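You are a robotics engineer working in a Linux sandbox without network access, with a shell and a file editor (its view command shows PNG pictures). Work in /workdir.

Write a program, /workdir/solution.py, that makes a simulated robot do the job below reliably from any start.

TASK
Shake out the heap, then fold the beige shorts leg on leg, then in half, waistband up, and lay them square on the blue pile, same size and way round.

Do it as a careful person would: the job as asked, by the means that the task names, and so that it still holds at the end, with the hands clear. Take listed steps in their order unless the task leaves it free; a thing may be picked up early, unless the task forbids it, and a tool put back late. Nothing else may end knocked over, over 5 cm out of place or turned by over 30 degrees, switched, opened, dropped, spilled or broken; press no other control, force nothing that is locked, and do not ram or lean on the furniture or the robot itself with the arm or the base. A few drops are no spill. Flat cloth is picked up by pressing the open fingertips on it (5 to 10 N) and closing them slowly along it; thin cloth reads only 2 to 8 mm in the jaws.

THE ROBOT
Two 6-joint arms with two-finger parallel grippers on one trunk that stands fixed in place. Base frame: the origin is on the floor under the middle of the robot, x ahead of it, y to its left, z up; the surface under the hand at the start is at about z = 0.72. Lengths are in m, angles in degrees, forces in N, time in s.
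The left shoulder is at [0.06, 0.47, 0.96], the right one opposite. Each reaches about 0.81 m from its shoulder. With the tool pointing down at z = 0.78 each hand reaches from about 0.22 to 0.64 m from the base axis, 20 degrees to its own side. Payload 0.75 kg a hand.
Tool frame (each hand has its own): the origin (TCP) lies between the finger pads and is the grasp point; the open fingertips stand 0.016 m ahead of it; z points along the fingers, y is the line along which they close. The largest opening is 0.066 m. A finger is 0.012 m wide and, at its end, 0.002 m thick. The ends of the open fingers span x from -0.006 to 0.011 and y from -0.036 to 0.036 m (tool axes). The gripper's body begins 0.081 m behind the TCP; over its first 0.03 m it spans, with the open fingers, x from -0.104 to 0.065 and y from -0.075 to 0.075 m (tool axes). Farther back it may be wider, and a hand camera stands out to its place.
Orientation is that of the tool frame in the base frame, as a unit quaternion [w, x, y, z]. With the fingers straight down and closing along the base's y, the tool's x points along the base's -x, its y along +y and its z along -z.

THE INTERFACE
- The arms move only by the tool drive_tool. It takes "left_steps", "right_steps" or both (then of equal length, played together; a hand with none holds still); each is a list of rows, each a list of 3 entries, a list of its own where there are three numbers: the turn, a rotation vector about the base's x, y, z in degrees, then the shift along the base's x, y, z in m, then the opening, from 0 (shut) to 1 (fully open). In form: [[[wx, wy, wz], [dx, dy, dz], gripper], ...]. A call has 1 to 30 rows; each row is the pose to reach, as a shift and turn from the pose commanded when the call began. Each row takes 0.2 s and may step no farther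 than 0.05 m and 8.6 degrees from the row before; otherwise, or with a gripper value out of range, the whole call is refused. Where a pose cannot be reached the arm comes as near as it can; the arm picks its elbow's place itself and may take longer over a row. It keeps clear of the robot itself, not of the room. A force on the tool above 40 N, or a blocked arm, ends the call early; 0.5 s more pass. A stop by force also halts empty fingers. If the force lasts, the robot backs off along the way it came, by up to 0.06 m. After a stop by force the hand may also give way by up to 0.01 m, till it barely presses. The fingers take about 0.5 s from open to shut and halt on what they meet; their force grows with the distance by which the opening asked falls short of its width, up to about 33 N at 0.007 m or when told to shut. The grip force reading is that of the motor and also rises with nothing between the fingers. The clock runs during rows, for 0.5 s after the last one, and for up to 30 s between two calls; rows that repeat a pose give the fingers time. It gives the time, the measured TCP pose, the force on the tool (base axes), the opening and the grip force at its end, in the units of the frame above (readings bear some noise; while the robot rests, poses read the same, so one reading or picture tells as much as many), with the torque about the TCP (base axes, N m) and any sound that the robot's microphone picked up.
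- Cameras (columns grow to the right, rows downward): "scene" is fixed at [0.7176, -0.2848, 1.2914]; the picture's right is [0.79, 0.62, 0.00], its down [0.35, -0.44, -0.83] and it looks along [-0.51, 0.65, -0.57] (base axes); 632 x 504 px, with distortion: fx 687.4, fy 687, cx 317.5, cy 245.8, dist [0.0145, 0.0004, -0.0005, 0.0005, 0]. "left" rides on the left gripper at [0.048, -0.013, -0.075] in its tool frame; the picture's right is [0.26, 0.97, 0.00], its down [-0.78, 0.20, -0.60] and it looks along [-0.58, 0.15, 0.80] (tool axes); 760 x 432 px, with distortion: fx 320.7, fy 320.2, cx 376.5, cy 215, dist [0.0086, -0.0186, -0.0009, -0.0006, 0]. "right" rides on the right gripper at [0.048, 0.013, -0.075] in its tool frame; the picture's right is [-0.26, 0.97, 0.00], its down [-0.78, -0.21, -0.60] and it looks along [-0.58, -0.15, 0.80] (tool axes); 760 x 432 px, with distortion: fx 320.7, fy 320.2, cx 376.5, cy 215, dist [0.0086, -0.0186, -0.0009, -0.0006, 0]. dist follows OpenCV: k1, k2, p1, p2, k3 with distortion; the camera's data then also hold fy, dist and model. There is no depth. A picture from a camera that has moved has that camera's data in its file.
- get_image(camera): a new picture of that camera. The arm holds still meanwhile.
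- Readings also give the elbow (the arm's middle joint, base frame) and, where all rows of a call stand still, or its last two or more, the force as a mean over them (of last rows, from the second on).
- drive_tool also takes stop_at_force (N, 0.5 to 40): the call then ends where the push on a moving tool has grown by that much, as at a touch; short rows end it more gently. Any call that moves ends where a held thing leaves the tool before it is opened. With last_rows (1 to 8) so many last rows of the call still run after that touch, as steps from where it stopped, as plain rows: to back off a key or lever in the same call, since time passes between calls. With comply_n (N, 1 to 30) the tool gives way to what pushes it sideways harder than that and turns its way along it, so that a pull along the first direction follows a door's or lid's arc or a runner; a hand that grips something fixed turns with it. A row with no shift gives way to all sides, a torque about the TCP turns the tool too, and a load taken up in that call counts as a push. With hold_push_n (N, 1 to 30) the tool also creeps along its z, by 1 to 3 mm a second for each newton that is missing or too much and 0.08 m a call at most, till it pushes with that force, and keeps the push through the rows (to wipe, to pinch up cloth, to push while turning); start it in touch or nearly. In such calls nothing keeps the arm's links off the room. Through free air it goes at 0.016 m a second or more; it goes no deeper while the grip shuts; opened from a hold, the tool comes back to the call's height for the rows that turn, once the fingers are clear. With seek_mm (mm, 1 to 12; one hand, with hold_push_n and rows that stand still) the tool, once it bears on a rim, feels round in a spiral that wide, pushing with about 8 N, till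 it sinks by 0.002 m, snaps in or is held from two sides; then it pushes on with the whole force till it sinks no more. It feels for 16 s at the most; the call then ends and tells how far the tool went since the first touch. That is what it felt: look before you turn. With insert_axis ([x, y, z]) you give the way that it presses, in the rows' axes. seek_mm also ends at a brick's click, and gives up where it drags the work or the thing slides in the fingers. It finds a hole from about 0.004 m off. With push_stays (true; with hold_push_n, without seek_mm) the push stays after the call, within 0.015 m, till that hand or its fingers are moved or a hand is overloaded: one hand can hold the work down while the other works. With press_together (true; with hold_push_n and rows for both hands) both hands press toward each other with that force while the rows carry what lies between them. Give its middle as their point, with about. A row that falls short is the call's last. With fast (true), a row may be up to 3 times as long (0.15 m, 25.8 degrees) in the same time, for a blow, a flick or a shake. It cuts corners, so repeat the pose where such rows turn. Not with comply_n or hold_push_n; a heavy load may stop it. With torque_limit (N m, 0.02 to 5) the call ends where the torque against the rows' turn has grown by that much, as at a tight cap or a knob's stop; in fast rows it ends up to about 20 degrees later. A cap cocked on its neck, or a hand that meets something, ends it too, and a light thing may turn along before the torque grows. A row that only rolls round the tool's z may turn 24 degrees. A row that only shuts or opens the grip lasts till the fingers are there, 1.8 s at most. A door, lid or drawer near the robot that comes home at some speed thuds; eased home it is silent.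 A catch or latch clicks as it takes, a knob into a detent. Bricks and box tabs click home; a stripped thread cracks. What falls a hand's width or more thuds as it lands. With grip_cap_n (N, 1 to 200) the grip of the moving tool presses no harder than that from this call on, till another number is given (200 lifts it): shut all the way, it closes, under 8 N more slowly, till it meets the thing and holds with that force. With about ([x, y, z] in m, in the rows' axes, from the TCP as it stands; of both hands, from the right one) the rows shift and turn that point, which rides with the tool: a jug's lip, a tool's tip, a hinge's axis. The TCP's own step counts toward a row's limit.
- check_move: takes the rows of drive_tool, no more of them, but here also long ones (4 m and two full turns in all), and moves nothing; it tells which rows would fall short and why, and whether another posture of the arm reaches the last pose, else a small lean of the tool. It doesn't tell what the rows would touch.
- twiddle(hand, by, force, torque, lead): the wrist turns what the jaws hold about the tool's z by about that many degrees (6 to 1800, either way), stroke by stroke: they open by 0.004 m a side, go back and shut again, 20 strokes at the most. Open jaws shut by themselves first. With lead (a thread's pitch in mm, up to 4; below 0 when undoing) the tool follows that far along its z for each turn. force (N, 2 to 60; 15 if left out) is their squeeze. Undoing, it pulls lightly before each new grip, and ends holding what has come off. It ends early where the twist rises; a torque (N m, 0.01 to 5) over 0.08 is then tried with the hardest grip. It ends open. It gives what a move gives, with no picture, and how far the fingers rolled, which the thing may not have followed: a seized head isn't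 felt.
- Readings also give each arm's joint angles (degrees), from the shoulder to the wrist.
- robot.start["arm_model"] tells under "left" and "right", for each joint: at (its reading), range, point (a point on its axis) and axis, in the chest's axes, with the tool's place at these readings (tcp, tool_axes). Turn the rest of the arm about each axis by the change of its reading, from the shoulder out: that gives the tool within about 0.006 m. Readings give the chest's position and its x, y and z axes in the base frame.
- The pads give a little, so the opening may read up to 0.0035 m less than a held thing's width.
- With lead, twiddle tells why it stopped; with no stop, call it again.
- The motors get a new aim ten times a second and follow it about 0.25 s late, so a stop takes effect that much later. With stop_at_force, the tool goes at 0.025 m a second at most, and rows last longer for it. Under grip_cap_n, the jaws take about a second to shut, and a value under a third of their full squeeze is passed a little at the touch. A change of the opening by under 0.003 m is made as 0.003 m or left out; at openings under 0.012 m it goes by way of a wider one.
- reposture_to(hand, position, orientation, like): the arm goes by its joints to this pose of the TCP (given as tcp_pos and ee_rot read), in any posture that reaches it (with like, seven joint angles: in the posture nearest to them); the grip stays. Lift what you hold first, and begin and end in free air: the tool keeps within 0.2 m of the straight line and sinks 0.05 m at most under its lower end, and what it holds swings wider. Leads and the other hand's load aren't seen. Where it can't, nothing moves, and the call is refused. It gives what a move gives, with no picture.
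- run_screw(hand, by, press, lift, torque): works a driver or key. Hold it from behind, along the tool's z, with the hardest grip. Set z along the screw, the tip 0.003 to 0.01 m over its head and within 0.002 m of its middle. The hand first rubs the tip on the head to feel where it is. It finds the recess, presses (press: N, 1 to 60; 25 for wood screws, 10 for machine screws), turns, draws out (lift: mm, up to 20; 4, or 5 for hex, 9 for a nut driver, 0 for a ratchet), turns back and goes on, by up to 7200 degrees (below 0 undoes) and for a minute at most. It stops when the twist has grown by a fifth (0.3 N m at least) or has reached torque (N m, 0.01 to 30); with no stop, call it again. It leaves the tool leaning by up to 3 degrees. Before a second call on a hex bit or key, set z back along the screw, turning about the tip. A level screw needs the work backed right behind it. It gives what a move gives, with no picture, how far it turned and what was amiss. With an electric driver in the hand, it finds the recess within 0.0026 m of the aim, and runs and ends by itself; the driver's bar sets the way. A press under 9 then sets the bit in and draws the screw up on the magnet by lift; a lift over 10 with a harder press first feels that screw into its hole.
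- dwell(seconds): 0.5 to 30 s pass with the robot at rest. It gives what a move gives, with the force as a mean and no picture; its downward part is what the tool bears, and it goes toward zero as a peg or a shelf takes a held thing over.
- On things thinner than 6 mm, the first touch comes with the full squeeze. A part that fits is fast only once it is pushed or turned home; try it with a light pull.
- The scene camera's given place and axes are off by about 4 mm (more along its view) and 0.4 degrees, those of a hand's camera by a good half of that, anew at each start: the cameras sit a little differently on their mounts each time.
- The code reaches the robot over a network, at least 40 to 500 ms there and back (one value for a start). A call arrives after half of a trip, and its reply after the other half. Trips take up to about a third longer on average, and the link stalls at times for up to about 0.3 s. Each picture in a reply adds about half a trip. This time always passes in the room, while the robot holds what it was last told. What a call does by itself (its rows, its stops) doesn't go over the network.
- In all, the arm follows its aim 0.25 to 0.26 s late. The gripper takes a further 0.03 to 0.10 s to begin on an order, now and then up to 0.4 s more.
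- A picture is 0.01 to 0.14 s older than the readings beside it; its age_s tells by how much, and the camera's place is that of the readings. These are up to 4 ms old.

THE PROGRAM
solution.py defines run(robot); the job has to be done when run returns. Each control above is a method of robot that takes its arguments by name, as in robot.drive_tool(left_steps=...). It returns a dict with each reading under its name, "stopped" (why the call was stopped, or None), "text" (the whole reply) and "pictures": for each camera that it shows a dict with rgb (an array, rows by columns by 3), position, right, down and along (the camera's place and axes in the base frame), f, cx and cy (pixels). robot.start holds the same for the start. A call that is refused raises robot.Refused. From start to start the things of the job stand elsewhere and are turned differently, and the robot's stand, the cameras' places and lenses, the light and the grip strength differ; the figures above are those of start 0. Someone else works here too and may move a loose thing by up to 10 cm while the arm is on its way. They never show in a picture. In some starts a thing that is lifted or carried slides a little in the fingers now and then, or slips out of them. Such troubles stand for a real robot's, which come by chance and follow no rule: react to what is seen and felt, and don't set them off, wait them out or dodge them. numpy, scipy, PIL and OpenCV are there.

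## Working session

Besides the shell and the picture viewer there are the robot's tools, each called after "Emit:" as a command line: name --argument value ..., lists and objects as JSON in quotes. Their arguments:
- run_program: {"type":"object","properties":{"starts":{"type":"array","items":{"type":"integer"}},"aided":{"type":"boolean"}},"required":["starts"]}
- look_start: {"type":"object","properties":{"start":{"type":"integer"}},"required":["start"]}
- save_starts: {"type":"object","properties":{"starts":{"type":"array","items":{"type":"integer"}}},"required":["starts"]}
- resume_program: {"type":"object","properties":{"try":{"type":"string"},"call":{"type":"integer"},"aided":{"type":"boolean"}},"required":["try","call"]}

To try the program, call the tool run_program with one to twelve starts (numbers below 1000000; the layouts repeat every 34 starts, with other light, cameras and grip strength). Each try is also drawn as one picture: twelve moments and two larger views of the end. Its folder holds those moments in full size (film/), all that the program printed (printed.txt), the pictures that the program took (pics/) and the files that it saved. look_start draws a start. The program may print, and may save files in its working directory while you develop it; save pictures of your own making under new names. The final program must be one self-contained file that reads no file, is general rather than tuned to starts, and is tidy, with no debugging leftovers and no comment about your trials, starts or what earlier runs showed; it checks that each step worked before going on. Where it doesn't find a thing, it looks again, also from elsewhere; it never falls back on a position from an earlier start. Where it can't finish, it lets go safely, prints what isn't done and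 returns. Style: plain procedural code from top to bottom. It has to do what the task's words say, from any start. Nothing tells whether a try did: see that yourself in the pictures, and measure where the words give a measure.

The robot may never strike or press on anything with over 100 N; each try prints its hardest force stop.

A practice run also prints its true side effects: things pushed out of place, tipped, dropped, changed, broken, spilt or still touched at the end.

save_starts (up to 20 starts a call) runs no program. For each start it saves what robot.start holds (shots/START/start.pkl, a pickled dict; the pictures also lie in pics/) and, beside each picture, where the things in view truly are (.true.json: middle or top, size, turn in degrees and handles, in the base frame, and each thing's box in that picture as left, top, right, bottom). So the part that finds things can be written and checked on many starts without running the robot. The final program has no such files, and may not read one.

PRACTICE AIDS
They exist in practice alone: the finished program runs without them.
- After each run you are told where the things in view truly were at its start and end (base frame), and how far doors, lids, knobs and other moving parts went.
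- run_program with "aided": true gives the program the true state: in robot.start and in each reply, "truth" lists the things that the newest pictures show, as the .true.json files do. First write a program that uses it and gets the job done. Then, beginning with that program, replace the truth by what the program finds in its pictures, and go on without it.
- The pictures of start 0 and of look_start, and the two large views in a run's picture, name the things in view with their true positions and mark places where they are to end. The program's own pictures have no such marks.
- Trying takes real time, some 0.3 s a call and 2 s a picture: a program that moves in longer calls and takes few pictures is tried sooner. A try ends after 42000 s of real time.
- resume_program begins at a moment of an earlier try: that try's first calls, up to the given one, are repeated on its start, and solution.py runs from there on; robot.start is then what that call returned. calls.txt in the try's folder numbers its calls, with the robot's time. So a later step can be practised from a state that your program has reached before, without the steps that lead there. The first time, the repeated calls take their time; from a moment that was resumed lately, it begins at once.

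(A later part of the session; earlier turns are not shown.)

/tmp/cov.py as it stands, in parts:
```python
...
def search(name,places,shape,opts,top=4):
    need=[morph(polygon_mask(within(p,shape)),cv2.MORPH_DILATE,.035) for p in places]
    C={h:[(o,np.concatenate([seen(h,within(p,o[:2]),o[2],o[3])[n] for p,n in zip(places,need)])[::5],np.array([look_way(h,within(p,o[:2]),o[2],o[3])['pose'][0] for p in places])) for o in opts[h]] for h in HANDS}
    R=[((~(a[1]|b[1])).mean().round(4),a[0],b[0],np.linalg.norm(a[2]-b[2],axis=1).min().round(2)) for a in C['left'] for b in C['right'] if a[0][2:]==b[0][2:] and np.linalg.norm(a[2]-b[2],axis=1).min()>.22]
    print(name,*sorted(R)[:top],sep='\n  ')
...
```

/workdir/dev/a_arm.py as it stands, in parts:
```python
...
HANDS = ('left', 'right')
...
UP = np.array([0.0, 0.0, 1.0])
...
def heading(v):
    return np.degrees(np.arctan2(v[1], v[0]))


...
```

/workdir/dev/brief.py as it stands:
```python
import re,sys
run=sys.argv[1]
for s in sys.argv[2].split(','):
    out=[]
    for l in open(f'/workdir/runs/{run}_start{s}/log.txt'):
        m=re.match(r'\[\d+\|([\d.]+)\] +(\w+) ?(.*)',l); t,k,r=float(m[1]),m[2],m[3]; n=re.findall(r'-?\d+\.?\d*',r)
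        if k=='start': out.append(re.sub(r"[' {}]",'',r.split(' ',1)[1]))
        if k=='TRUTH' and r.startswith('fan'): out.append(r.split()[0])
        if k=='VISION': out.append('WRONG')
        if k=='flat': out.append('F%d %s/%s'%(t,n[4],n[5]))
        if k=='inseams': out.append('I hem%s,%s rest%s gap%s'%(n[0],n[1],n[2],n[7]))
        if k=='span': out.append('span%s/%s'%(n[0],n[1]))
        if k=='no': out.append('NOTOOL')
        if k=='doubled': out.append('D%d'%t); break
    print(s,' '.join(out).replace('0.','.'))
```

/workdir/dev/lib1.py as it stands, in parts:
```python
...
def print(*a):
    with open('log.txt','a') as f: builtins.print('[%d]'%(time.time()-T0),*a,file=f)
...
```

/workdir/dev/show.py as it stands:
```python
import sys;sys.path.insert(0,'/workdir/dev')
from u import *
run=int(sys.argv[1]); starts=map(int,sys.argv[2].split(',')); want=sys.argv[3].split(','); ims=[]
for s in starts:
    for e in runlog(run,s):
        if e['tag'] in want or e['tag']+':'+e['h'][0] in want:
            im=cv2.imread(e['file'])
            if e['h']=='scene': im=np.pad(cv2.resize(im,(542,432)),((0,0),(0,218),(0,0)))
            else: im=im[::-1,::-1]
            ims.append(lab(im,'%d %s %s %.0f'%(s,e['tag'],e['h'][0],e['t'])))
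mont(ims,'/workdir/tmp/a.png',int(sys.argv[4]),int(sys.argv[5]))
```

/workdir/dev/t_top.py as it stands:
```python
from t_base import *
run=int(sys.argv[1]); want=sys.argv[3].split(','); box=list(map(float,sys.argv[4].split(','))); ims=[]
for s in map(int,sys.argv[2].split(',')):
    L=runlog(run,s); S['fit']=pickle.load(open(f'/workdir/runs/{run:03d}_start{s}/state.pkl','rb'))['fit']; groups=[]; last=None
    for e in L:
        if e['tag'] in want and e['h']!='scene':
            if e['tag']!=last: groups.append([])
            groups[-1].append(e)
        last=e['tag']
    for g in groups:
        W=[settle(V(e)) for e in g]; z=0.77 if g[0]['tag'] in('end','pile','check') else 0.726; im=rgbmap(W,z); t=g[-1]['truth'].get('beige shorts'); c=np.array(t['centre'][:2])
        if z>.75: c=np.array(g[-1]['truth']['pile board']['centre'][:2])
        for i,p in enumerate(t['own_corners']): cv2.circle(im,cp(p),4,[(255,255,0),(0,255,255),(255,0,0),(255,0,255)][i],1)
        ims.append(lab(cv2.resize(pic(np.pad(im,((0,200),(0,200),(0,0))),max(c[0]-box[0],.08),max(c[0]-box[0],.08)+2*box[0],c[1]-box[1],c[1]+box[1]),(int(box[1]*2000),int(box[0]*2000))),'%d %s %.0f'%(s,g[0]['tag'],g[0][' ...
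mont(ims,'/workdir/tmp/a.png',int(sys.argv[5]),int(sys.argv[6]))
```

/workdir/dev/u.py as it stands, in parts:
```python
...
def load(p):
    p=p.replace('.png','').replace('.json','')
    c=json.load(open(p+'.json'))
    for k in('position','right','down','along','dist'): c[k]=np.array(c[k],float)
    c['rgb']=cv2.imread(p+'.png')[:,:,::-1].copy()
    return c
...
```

View /workdir/tmp/b.png

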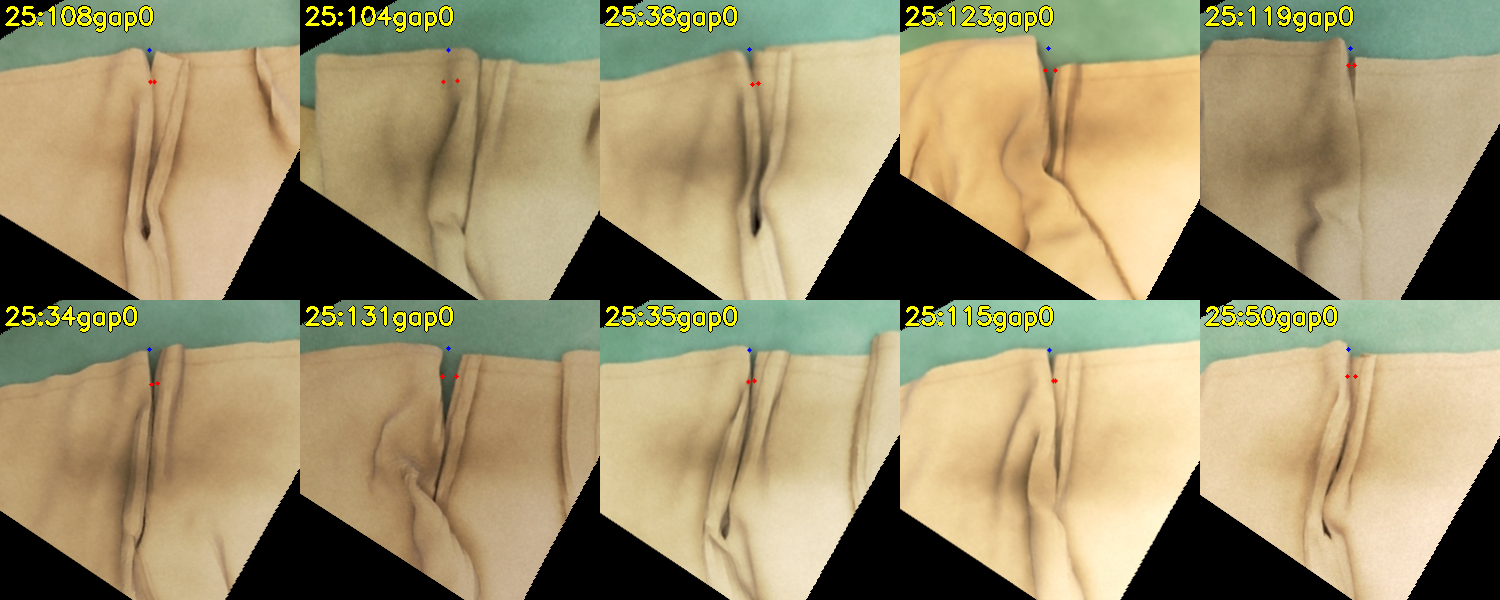

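View /workdir/tmp/a.png

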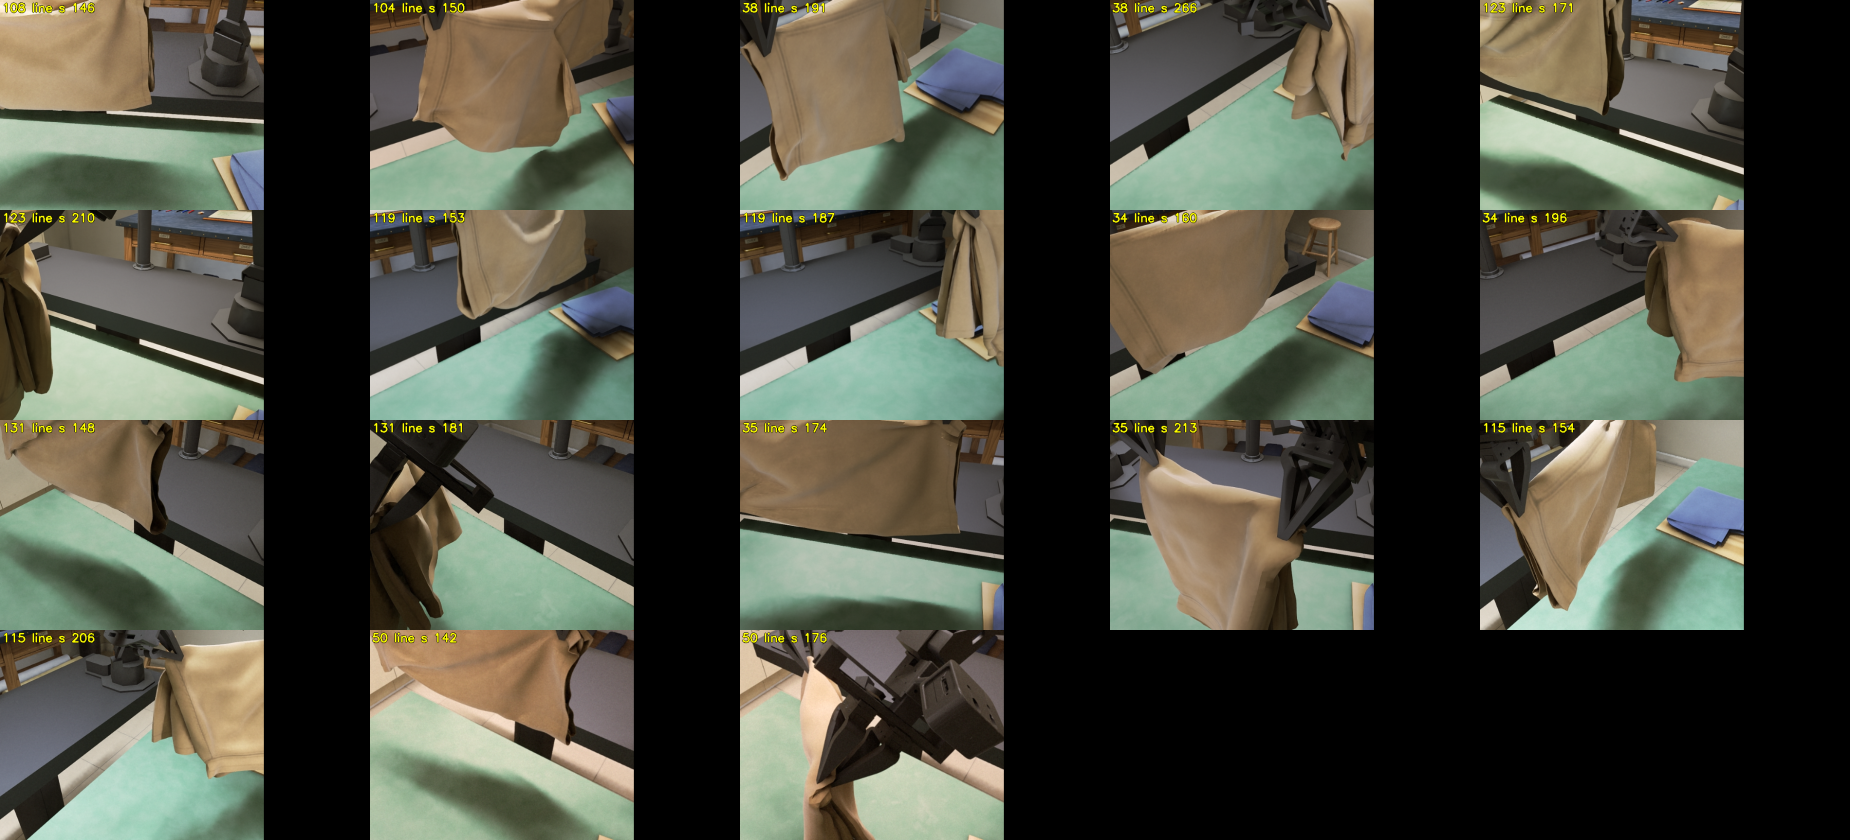

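```bash
cd /workdir; for s in 38 119 50; do grep -A5 "inseams" runs/025_start$s/log.txt | cut -c1-130| sed 's/, /,/g'; done; for s in 107 37; do grep -vE "low|shake|basket|survey" runs/025_start$s/log.txt | head -24 | cut -c1-170| sed 's/, /,/g'; done; python3 dev/show.py 25 107,37 heap,hover,fan3 6 310
```

```text
[2567|165.4] inseams [0.61,0.044] 0.14 [0.575,0.041] [0.576,0.035] 0.006
[2657|169.7] track [4.0,-2.0] 0.908
[2689|172.1] low left [0.561,0.045,0.755] err [-7,4,-10] r [-1.3,1.5,0.5] Fz 4.8 w 65.7 g 0.1
[2753|174.8] press left [0.57,0.034,0.741] err [3,-7,-2] r [1.1,-1.5,-0.3] Fz 12.3 w 65.7 g 0.0
[2927|182.6] shut left [0.567,0.031,0.742] err [2,-10,0] r [1.2,-1.6,0.2] Fz 3.1 w 8.2 g 20.5
[2965|184.6] lift left [0.562,0.038,0.76] err [-4,-2,-26] r [-0.1,0.4,0.5] Fz -9.8 w 8.0 g 19.9
[2357|134.9] inseams [0.603,0.037] 0.14 [0.586,0.039] [0.586,0.033] 0.006
[2433|138.3] track [0.0,0.0] 0.922
[2460|139.7] low left [0.55,0.044,0.758] err [-5,5,-6] r [-1.3,1.2,0.7] Fz 6.1 w 66.0 g 0.1
[2512|141.9] press left [0.56,0.033,0.738] err [5,-5,-5] r [0.8,-1.7,0.3] Fz 14.1 w 66.0 g 0.0
[2609|145.3] shut left [0.56,0.033,0.738] err [6,-5,-1] r [0.7,-1.7,-0.3] Fz 0.1 w 8.0 g 15.0
[2652|146.9] lift left [0.553,0.039,0.759] err [0,1,-25] r [-0.6,0.5,0.3] Fz -10.2 w 7.7 g 14.0
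[2062|124.2] inseams [0.598,0.043] 0.14 [0.571,0.044] [0.571,0.036] 0.008
[2126|127.5] track [0.0,0.0] 0.862
[2146|128.9] low left [0.547,0.049,0.757] err [-4,6,-7] r [-1.0,0.6,0.3] Fz 5.3 w 66.0 g 0.0
[2193|131.1] press left [0.556,0.039,0.738] err [5,-5,-5] r [0.7,-1.1,0.2] Fz 13.9 w 66.0 g 0.1
[2303|134.6] shut left [0.556,0.039,0.738] err [8,-4,-1] r [0.7,-1.5,-0.0] Fz 3.0 w 4.4 g 25.3
[2353|136.2] lift left [0.549,0.044,0.757] err [0,1,-26] r [-0.5,0.5,0.3] Fz -9.9 w 4.4 g 15.0
[0|0.0] start 3177 {}
[97|34.6]   TRUTH heap [[0.403,-0.009,0.721],[0.412,-0.139,0.721],[0.517,-0.137,0.726],[0.542,0.011,0.722]] neck [0.469,-0.095,0.721] top 0.835 open 0.18  
[97|34.6]    corner * [0.557,0.014] 92 round 2.2 runs [0.08,0.042] span 0.0
[97|34.6]    corner   [0.417,-0.169] 118 round 4.9 runs [0.134,0.134] span 0.0
[97|34.6]    corner   [0.464,0.113] 121 round 5.8 runs [0.08,0.04] span 0.0
[97|34.6]    corner   [0.348,-0.089] 110 round 6.2 runs [0.05,0.05] span 0.0
[97|34.6]    corner   [0.504,0.083] 115 round 6.3 runs [0.046,0.038] span 0.0
[115|37.9] track [4.0,0.0] 0.921
[308|41.6] press left [0.538,0.015,0.739] err [7,-2,-4] r [0.4,-1.6,-0.7] Fz 12.4 w 46.9 g 0.0
[451|44.9] shut left [0.532,0.009,0.74] err [4,-8,0] r [0.3,-1.9,-0.2] Fz 3.1 w 5.9 g 19.7
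[522|46.6] lift left [0.527,0.017,0.757] err [-1,0,-27] r [-0.2,0.6,-0.1] Fz -8.8 w 6.2 g 14.6
[938|61.7]   TRUTH fan3 [[0.448,0.186,0.733],[0.353,0.1,0.721],[0.367,-0.008,0.721],[0.634,0.005,0.838]] neck [0.484,-0.068,0.749] top 0.852 open 0.31  
[1041|64.8]   TRUTH fan16 [[0.447,0.188,0.733],[0.353,0.1,0.721],[0.375,-0.009,0.727],[0.599,0.128,0.846]] neck [0.504,-0.008,0.784] top 0.861 open 0.29  
[1141|67.7]   TRUTH fan26 [[0.44,0.193,0.735],[0.354,0.101,0.721],[0.388,-0.007,0.73],[0.509,0.207,0.857]] neck [0.492,0.049,0.798] top 0.868 open 0.27  
[1562|86.0]   TRUTH fan3 [[0.425,0.162,0.722],[0.293,0.132,0.721],[0.321,-0.013,0.726],[0.595,0.02,0.846]] neck [0.457,-0.079,0.753] top 0.868 open 0.32  
[1622|88.9]   TRUTH fan16 [[0.422,0.169,0.723],[0.293,0.132,0.721],[0.333,-0.011,0.735],[0.588,0.134,0.834]] neck [0.494,-0.02,0.776] top 0.86 open 0.31  
[1692|91.8]   TRUTH fan26 [[0.416,0.175,0.723],[0.293,0.132,0.721],[0.339,-0.012,0.736],[0.5,0.214,0.848]] neck [0.473,0.044,0.798] top 0.868 open 0.3  
[2134|109.9]   TRUTH fan3 [[0.439,0.168,0.727],[0.333,0.114,0.721],[0.352,-0.02,0.728],[0.627,-0.002,0.854]] neck [0.484,-0.082,0.753] top 0.874 open 0.31  
[2134|109.9]    corner   [0.241,0.214] 125 round 5.9 runs [0.112,0.166] span 0.451
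[2207|113.0]   TRUTH fan16 [[0.438,0.17,0.727],[0.333,0.114,0.721],[0.358,-0.02,0.735],[0.596,0.133,0.84]] neck [0.502,-0.015,0.785] top 0.86 open 0.3  
[2207|113.0]    corner   [0.571,0.013] 128 round 7.8 runs [0.054,0.044] span 0.18
[2207|113.0]    corner   [0.24,0.213] 128 round 5.5 runs [0.112,0.1] span 0.373
[2291|115.8]   TRUTH fan26 [[0.435,0.173,0.729],[0.333,0.114,0.721],[0.364,-0.02,0.736],[0.507,0.212,0.852]] neck [0.47,0.05,0.795] top 0.868 open 0.29  
[2291|115.8]    corner   [0.239,0.212] 125 round 5.9 runs [0.124,0.15] span 0.288
[0|0.0] start 3313 {}
[119|42.4]   TRUTH heap [[0.403,-0.009,0.721],[0.412,-0.138,0.721],[0.517,-0.137,0.726],[0.542,0.011,0.722]] neck [0.469,-0.095,0.721] top 0.835 open 0.18  
[119|42.4]    corner * [0.563,0.018] 97 round 3.1 runs [0.074,0.046] span 0.0
[119|42.4]    corner   [0.422,-0.171] 116 round 4.3 runs [0.132,0.16] span 0.0
[119|42.4]    corner   [0.474,0.119] 115 round 5.2 runs [0.09,0.044] span 0.0
[119|42.4]    corner   [0.368,0.062] 131 round 6.3 runs [0.068,0.088] span 0.0
[119|42.4]    corner   [0.355,-0.09] 117 round 6.4 runs [0.054,0.054] span 0.0
[119|42.4]    corner   [0.509,0.088] 130 round 7.6 runs [0.046,0.044] span 0.0
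[147|46.4] track [24.0,14.0] 0.782
[339|50.9] press left [0.562,0.03,0.743] err [7,-5,0] r [1.2,-1.5,-0.7] Fz 11.8 w 47.2 g 0.1
[427|53.3] shut left [0.557,0.024,0.744] err [4,-10,0] r [1.3,-1.9,0.0] Fz 2.3 w 0.0 g 24.3
[498|55.3] lift left [0.548,0.033,0.758] err [-4,-1,-30] r [0.0,1.2,0.5] Fz -8.2 w 0.0 g 24.0
[615|63.9]   TRUTH heap [[0.403,-0.009,0.721],[0.414,-0.144,0.721],[0.518,-0.145,0.727],[0.546,0.02,0.722]] neck [0.469,-0.1,0.722] top 0.826 open 0.18  
[615|63.9]    corner * [0.564,0.028] 84 round 2.6 runs [0.052,0.05] span 0.0
[615|63.9]    corner   [0.423,-0.175] 113 round 4.1 runs [0.122,0.086] span 0.0
[615|63.9]    corner   [0.352,-0.091] 109 round 5.3 runs [0.052,0.046] span 0.0
[615|63.9]    corner   [0.507,0.09] 118 round 5.3 runs [0.056,0.048] span 0.0
[615|63.9]    corner   [0.556,-0.143] 118 round 6.3 runs [0.038,0.062] span 0.0
[615|63.9]    corner   [0.37,0.056] 124 round 7.1 runs [0.048,0.078] span 0.0
[636|68.1] track [24.0,16.0] 0.751
[769|72.6] press left [0.561,0.036,0.743] err [6,-5,-1] r [0.9,-1.4,-0.6] Fz 13.8 w 47.2 g 0.0
[876|75.3] shut left [0.557,0.032,0.743] err [4,-9,-1] r [1.2,-1.7,-0.1] Fz 3.0 w 2.2 g 30.9
[940|77.1] lift left [0.551,0.039,0.762] err [-2,-2,-26] r [-0.2,0.5,0.5] Fz -9.3 w 2.5 g 14.3
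[1413|93.7]   TRUTH fan3 [[0.444,0.251,0.721],[0.298,0.193,0.721],[0.315,0.072,0.722],[0.618,0.039,0.83]] neck [0.472,-0.029,0.739] top 0.844 open 0.37  
```

View /workdir/tmp/a.png

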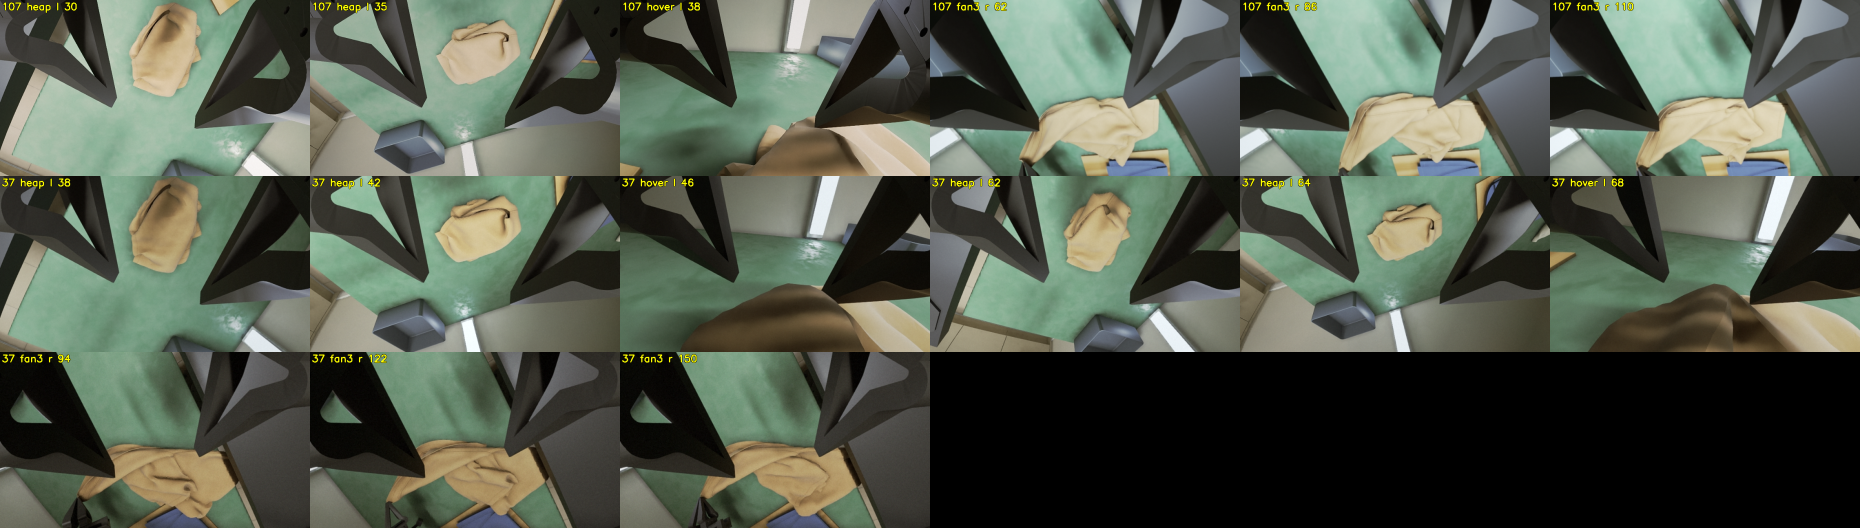

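```bash
cd /workdir/dev; python3 t_top.py 25 107,37,115,104,108,131,34,50 fan3 0.25,0.25 6 310; cp ../tmp/a.png ../tmp/b.png; python3 t_top.py 25 107,115,104 fan16,fan26 0.25,0.25 6 310; cd ..; for r in 020 021 022 023; do python3 dev/brief.py $r $(ls runs | grep ^${r}_ | sed 's/.*start//' | tr '\n' ',' | sed 's/,$//') 2>/dev/null | sed -E 's/ F[0-9].*//; s/fan//g' | tr '\n' ';'; echo; done
```

```text
0 FLIP:180,PULL:.13,WIPES:1,RIDGE:0 3;1 FLIP:0,PULL:.13,WIPES:0,RIDGE:1 3;10 FLIP:0,PULL:.13,WIPES:1,RIDGE:0 3;12 FLIP:180,PULL:.13,WIPES:0,RIDGE:0 3;14 FLIP:0,PULL:.06,WIPES:1,RIDGE:1 3;17 FLIP:0,PULL:.13,WIPES:0,RIDGE:0 3 16;21 FLIP:180,PULL:.13,WIPES:0,RIDGE:1 3;27 FLIP:180,PULL:.06,WIPES:1,RIDGE:1 3;3 FLIP:180,PULL:.06,WIPES:1,RIDGE:0 3;5 FLIP:0,PULL:.13,WIPES:1,RIDGE:1 3 16 26 3;6 FLIP:0,PULL:.06,WIPES:1,RIDGE:0 3;8 FLIP:180,PULL:.13,WIPES:1,RIDGE:1 3;
0 OPEN_B:1.0,LEAST_B:0,OPEN_N:.8,LEAST_N:0 3;1 OPEN_B:.8,LEAST_B:0,OPEN_N:.72,LEAST_N:90 3;10 OPEN_B:.8,LEAST_B:0,OPEN_N:.8,LEAST_N:0 3;12 OPEN_B:1.0,LEAST_B:0,OPEN_N:.72,LEAST_N:90 3;14 OPEN_B:.72,LEAST_B:90,OPEN_N:1.0,LEAST_N:0 3;17 OPEN_B:1.0,LEAST_B:0,OPEN_N:.72,LEAST_N:90 3 16 26 3 16 26 3 16 26;21 OPEN_B:.8,LEAST_B:0,OPEN_N:.72,LEAST_N:90 3;27 OPEN_B:.72,LEAST_B:50,OPEN_N:1.0,LEAST_N:0 3;3 OPEN_B:1.0,LEAST_B:0,OPEN_N:1.0,LEAST_N:0 WRONG 3;5 OPEN_B:.8,LEAST_B:0,OPEN_N:.8,LEAST_N:0 3 16 26 3 16 26 3 WRONG;6 OPEN_B:1.0,LEAST_B:0,OPEN_N:1.0,LEAST_N:0 3;8 OPEN_B:.72,LEAST_B:90,OPEN_N:.8,LEAST_N:0 3;
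0 SLANT:.012 3;1 SLANT:.024 3;10 SLANT:.012 3;12 SLANT:.024 3;14 SLANT:.0 3;17 SLANT:.024 3;21 SLANT:.024 3;27 SLANT:.0 3;3 SLANT:.0 3;5 SLANT:.012 3 16 26 3;6 SLANT:.0 3 16;8 SLANT:.012 3;
36  3;39  3;40  3;41  3;43  3 16;45  3;47  3;51  3;54  3;56  3;63  3 16;67  3;
```

View /workdir/tmp/b.png

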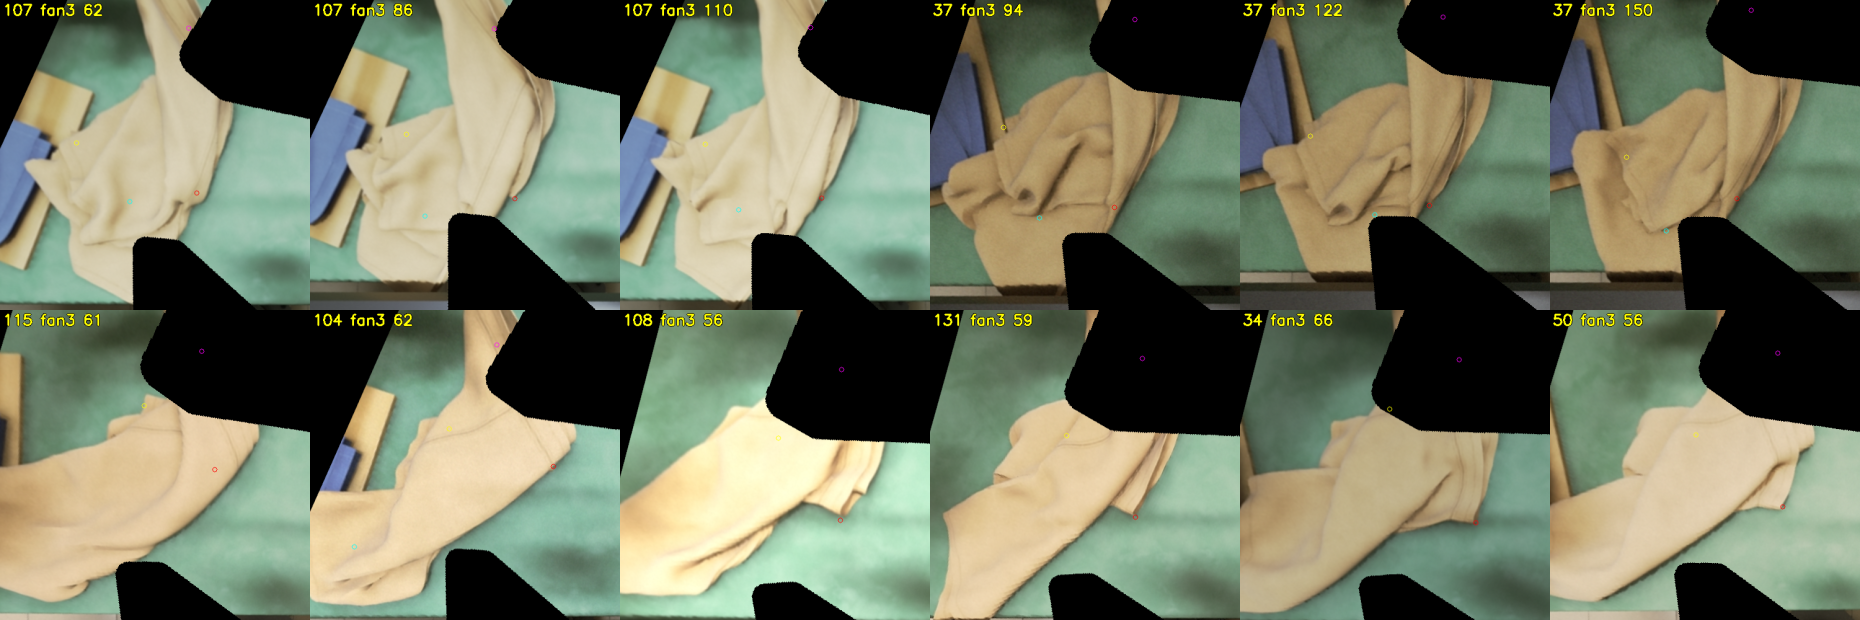

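View /workdir/tmp/a.png

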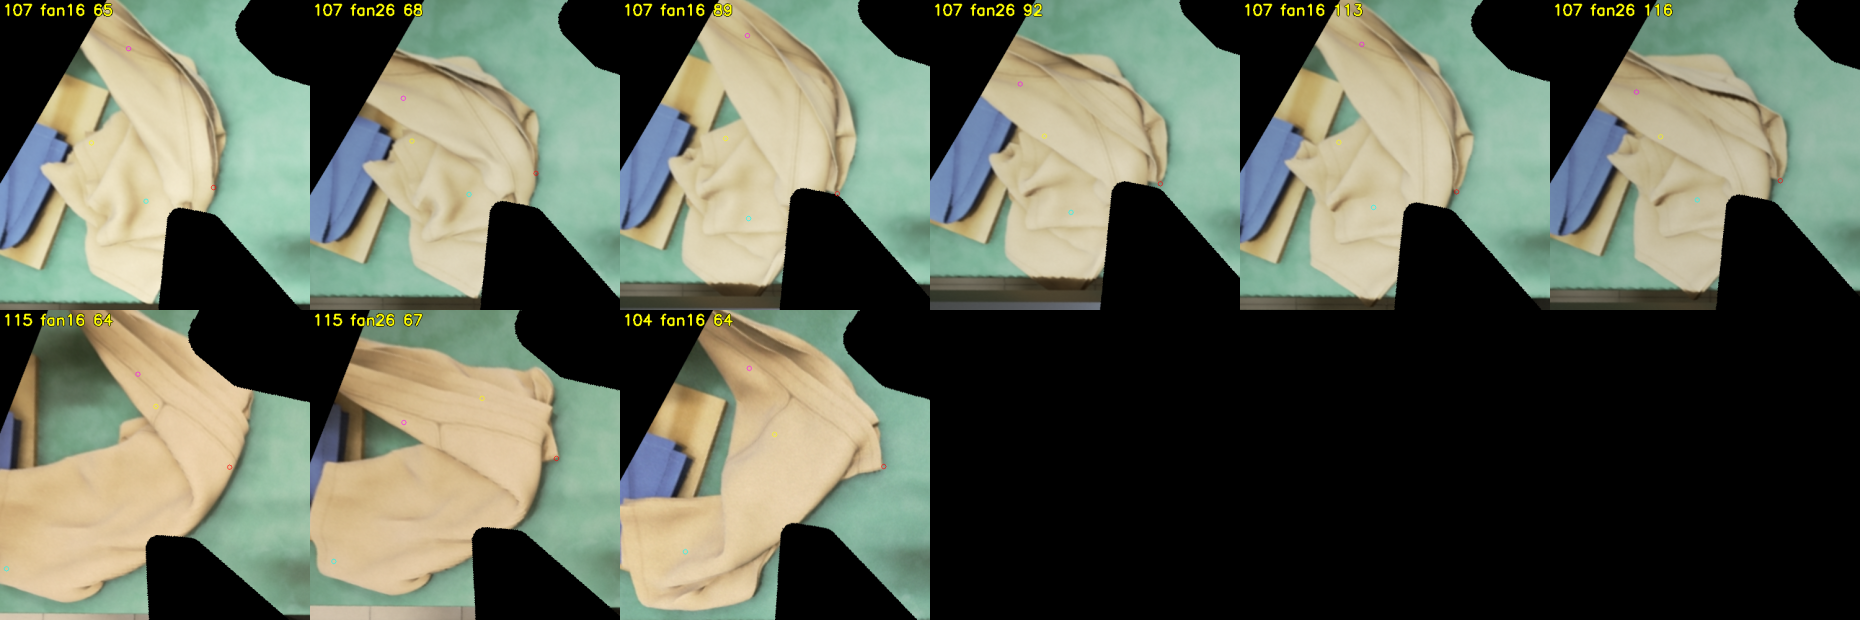

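View /workdir/runs/025_start107/film.png

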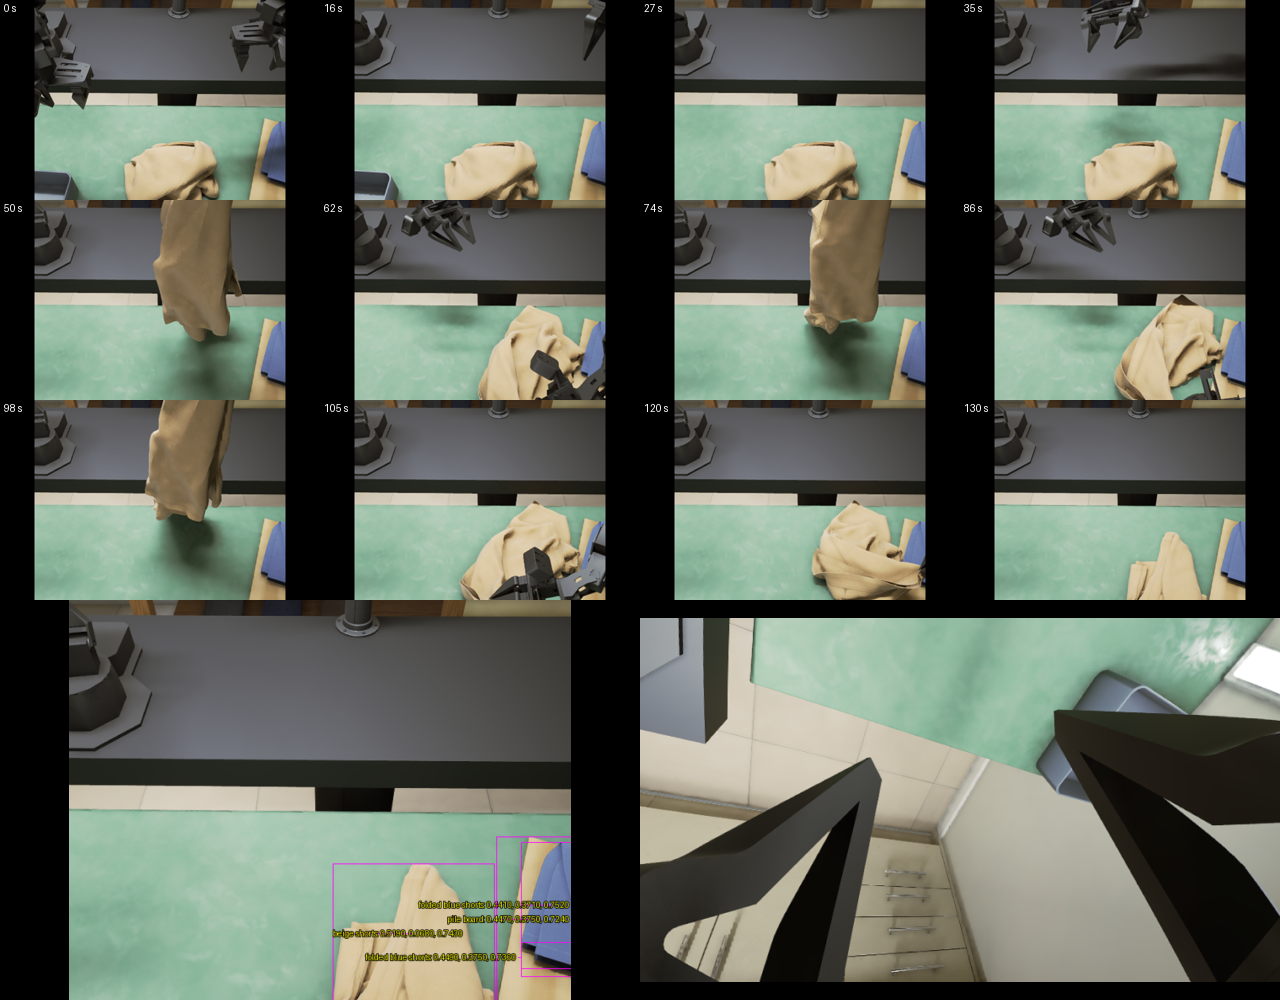

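```bash
cd /workdir; python3 - <<'EOF'
import re,glob
R=[]
for d in sorted(glob.glob('runs/02[1235]_*/log.txt')):
    t=open(d).read(); L=re.findall(r'\] fling \[([^\]]*)\]',t); F=re.findall(r'\] flat \[.*?\] \[.*?\] (\S+) (\S+)',t); h=re.search(r'TRUTH heap \[\[([^,]*),.*?\], \[.*?\], \[.*?\], \[([^,]*),',t)
    if L and F: R.append((float(L[0].split(',')[1]),d[6:].split('/')[0].replace('_start',':'),'far' if float(h[2])>float(h[1]) else 'near',' '.join('%d/%d'%(float(a)*1000,float(b)*100) for a,b in F)))
print('; '.join('%.2f %s %s %s'%r for r in sorted(R)))
EOF
python3 dev/show.py 25 104,119,123,38,34,50 spread 6 300
```

```text
-0.01 23:56 near 345/85 418/80; 0.00 21:3 far 356/94; 0.00 22:3 far 352/95 376/95; 0.00 23:43 far 354/91 374/95; 0.03 25:104 near 334/90 349/92; 0.03 25:115 near 370/96 376/97; 0.03 25:119 near 342/92 350/87; 0.03 25:34 far 368/96 379/97; 0.03 25:35 near 367/95 365/90; 0.03 25:38 far 354/95 376/96; 0.03 25:50 near 376/97 374/97; 0.04 22:17 near 340/92 347/94 357/96; 0.04 23:51 near 341/93 377/95; 0.05 21:5 far 243/31; 0.05 22:5 far 362/95 377/96; 0.05 23:39 far 347/95 370/95; 0.06 23:36 near 329/93 374/96; 0.06 21:12 far 344/94 384/98; 0.06 22:12 far 348/95 385/98; 0.07 21:27 near 369/97 378/96; 0.07 21:8 far 360/87 368/89; 0.07 22:27 near 355/96 378/96; 0.07 22:8 far 360/88 380/95; 0.07 25:108 near 377/97 386/96; 0.07 25:123 far 357/89 350/94; 0.07 25:131 far 370/88 381/91; 0.07 21:10 near 353/97 377/98; 0.07 22:10 near 354/97 372/97; 0.11 21:14 near 347/96 365/96; 0.11 22:14 near 370/97 377/98; 0.12 21:0 far 356/96 377/91; 0.12 22:0 far 360/93 367/96; 0.13 23:41 far 364/88 353/88; 0.13 21:1 near 379/94 381/97; 0.13 21:21 far 383/97 380/97; 0.13 21:6 near 364/95 374/92; 0.13 22:1 near 366/98 387/97; 0.13 22:21 far 390/96 406/96; 0.13 22:6 near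 362/90 369/95; 0.13 23:40 near 357/96 376/95; 0.13 23:45 far 353/93 376/90; 0.13 23:47 near 371/90 368/90; 0.13 23:54 far 358/83 341/85 352/85; 0.13 23:63 far 397/88 418/88; 0.13 23:67 far 375/96 378/97
```

View /workdir/tmp/a.png

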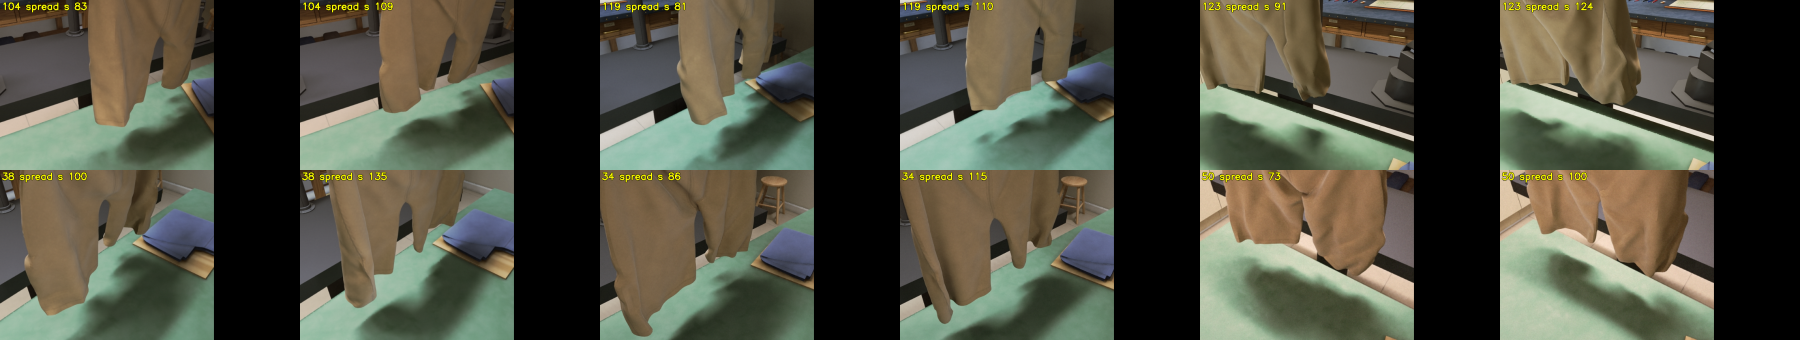

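```bash
cd /workdir/dev; cat > t_y.py <<'EOF'
from t_base import *
import re
R=[]
def yl(e):
    w,x,y,z=e['reply'][e['h']+'_ee_rot']; t=Rot.from_quat([x,y,z,w]); return '%4d/%2d'%(heading(t.apply([-1,0,0])),np.degrees(np.arccos(-.9999*t.apply(UP)[2])))
for d in sorted(glob.glob('/workdir/runs/02[235]_*/log.txt')):
    t=open(d).read(); L=re.findall(r'\|([\d.]+)\] fling \[([^\]]*)\]',t); F=re.findall(r'\] flat \[.*?\] \[.*?\] (\S+) (\S+)',t); h=re.search(r'TRUTH heap \[\[([^,]*),.*?\], \[.*?\], \[.*?\], \[([^,]*),',t)
    if not(L and F): continue
    E=[e for e in pickle.load(open(d[:-3]+'pkl','rb')) if e['tag']=='hover' and e['t']<float(L[0][0])]; w=[re.findall(r'lift %s .* w (\S+)'%k,t[:t.index('] fling')])[-1] for k in HANDS]
    R.append(('far ' if float(h[2])>float(h[1]) else 'near',yl([e for e in E if e['h']=='left'][-1]),yl(E[-1]),*w,L[0][1].split(',')[1],d[15:].split('/')[0].replace('_start',':'),' '.join('%d/%d'%(float(a)*1000,float(b)*100) for a,b in F)))
for r in sorted(R,key=lambda r:(r[0],int(r[1][:4]))): print(*r)
EOF
python3 t_y.py
```

```text
far   -36/22   22/13 2.9 3.8  0.002 22:3 352/95 376/95
far   -34/24   27/18 2.9 2.3  0.046 22:5 362/95 377/96
far   -31/24   42/28 3.1 4.4  0.003 23:43 354/91 374/95
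far   -25/25   41/29 4.8 1.9  0.048 23:39 347/95 370/95
far    -6/20   35/16 3.0 2.2  0.058 22:12 348/95 385/98
far     2/16   23/28 3.0 2.9  0.03 25:38 354/95 376/96
far     6/10   32/17 4.9 3.4  0.07 22:8 360/88 380/95
far     8/ 1   22/26 4.7 3.8  0.13 23:54 358/83 341/85 352/85
far     9/ 2   30/27 4.8 3.2  0.13 23:45 353/93 376/90
far    10/ 1   22/19 4.9 4.0  0.117 22:0 360/93 367/96
far    10/ 1   22/26 5.1 3.3  0.128 23:41 364/88 353/88
far    10/ 3   35/27 5.0 2.2  0.13 23:63 397/88 418/88
far    10/ 3   28/30 4.8 2.7  0.07 25:123 357/89 350/94
far    10/ 1   36/31 3.0 3.0  0.03 25:34 368/96 379/97
far    11/ 2   38/27 3.1 1.9  0.13 23:67 375/96 378/97
far    11/ 3   18/28 5.1 3.3  0.07 25:131 370/88 381/91
far    12/ 2   36/21 4.6 3.7  0.13 22:21 390/96 406/96
near -177/ 2   26/31 2.9 2.0  0.07 25:108 377/97 386/96
near -174/ 4   61/38 3.5 2.3  0.03 25:115 370/96 376/97
near -172/ 2   56/21 2.7 2.1  0.13 22:6 362/90 369/95
near -172/ 2   51/29 2.9 3.0  0.13 23:40 357/96 376/95
near -172/ 3   24/26 2.7 2.0  0.13 23:47 371/90 368/90
near -172/ 3   41/29 2.7 2.1  0.03 25:35 367/95 365/90
near -171/ 3   28/17 2.9 3.5  0.13 22:1 366/98 387/97
near -170/ 1   37/14 2.9 2.6  0.074 22:10 354/97 372/97
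near -168/ 3   33/15 2.7 2.7  0.07 22:27 355/96 378/96
near -166/ 3   45/14 2.6 2.0  0.112 22:14 370/97 377/98
near -162/ 2   30/28 2.8 2.8  0.03 25:50 376/97 374/97
near  137/19   17/29 3.0 2.7  0.035 23:51 341/93 377/95
near  138/19   24/17 3.0 2.0  0.035 22:17 340/92 347/94 357/96
near  139/21   25/28 3.0 2.2  0.057 23:36 329/93 374/96
near  139/19   29/29 2.7 2.0  0.03 25:119 342/92 350/87
near  140/21   52/28 3.5 1.8  0.03 25:104 334/90 349/92
near  151/20   33/28 3.1 2.1  -0.014 23:56 345/85 418/80
```

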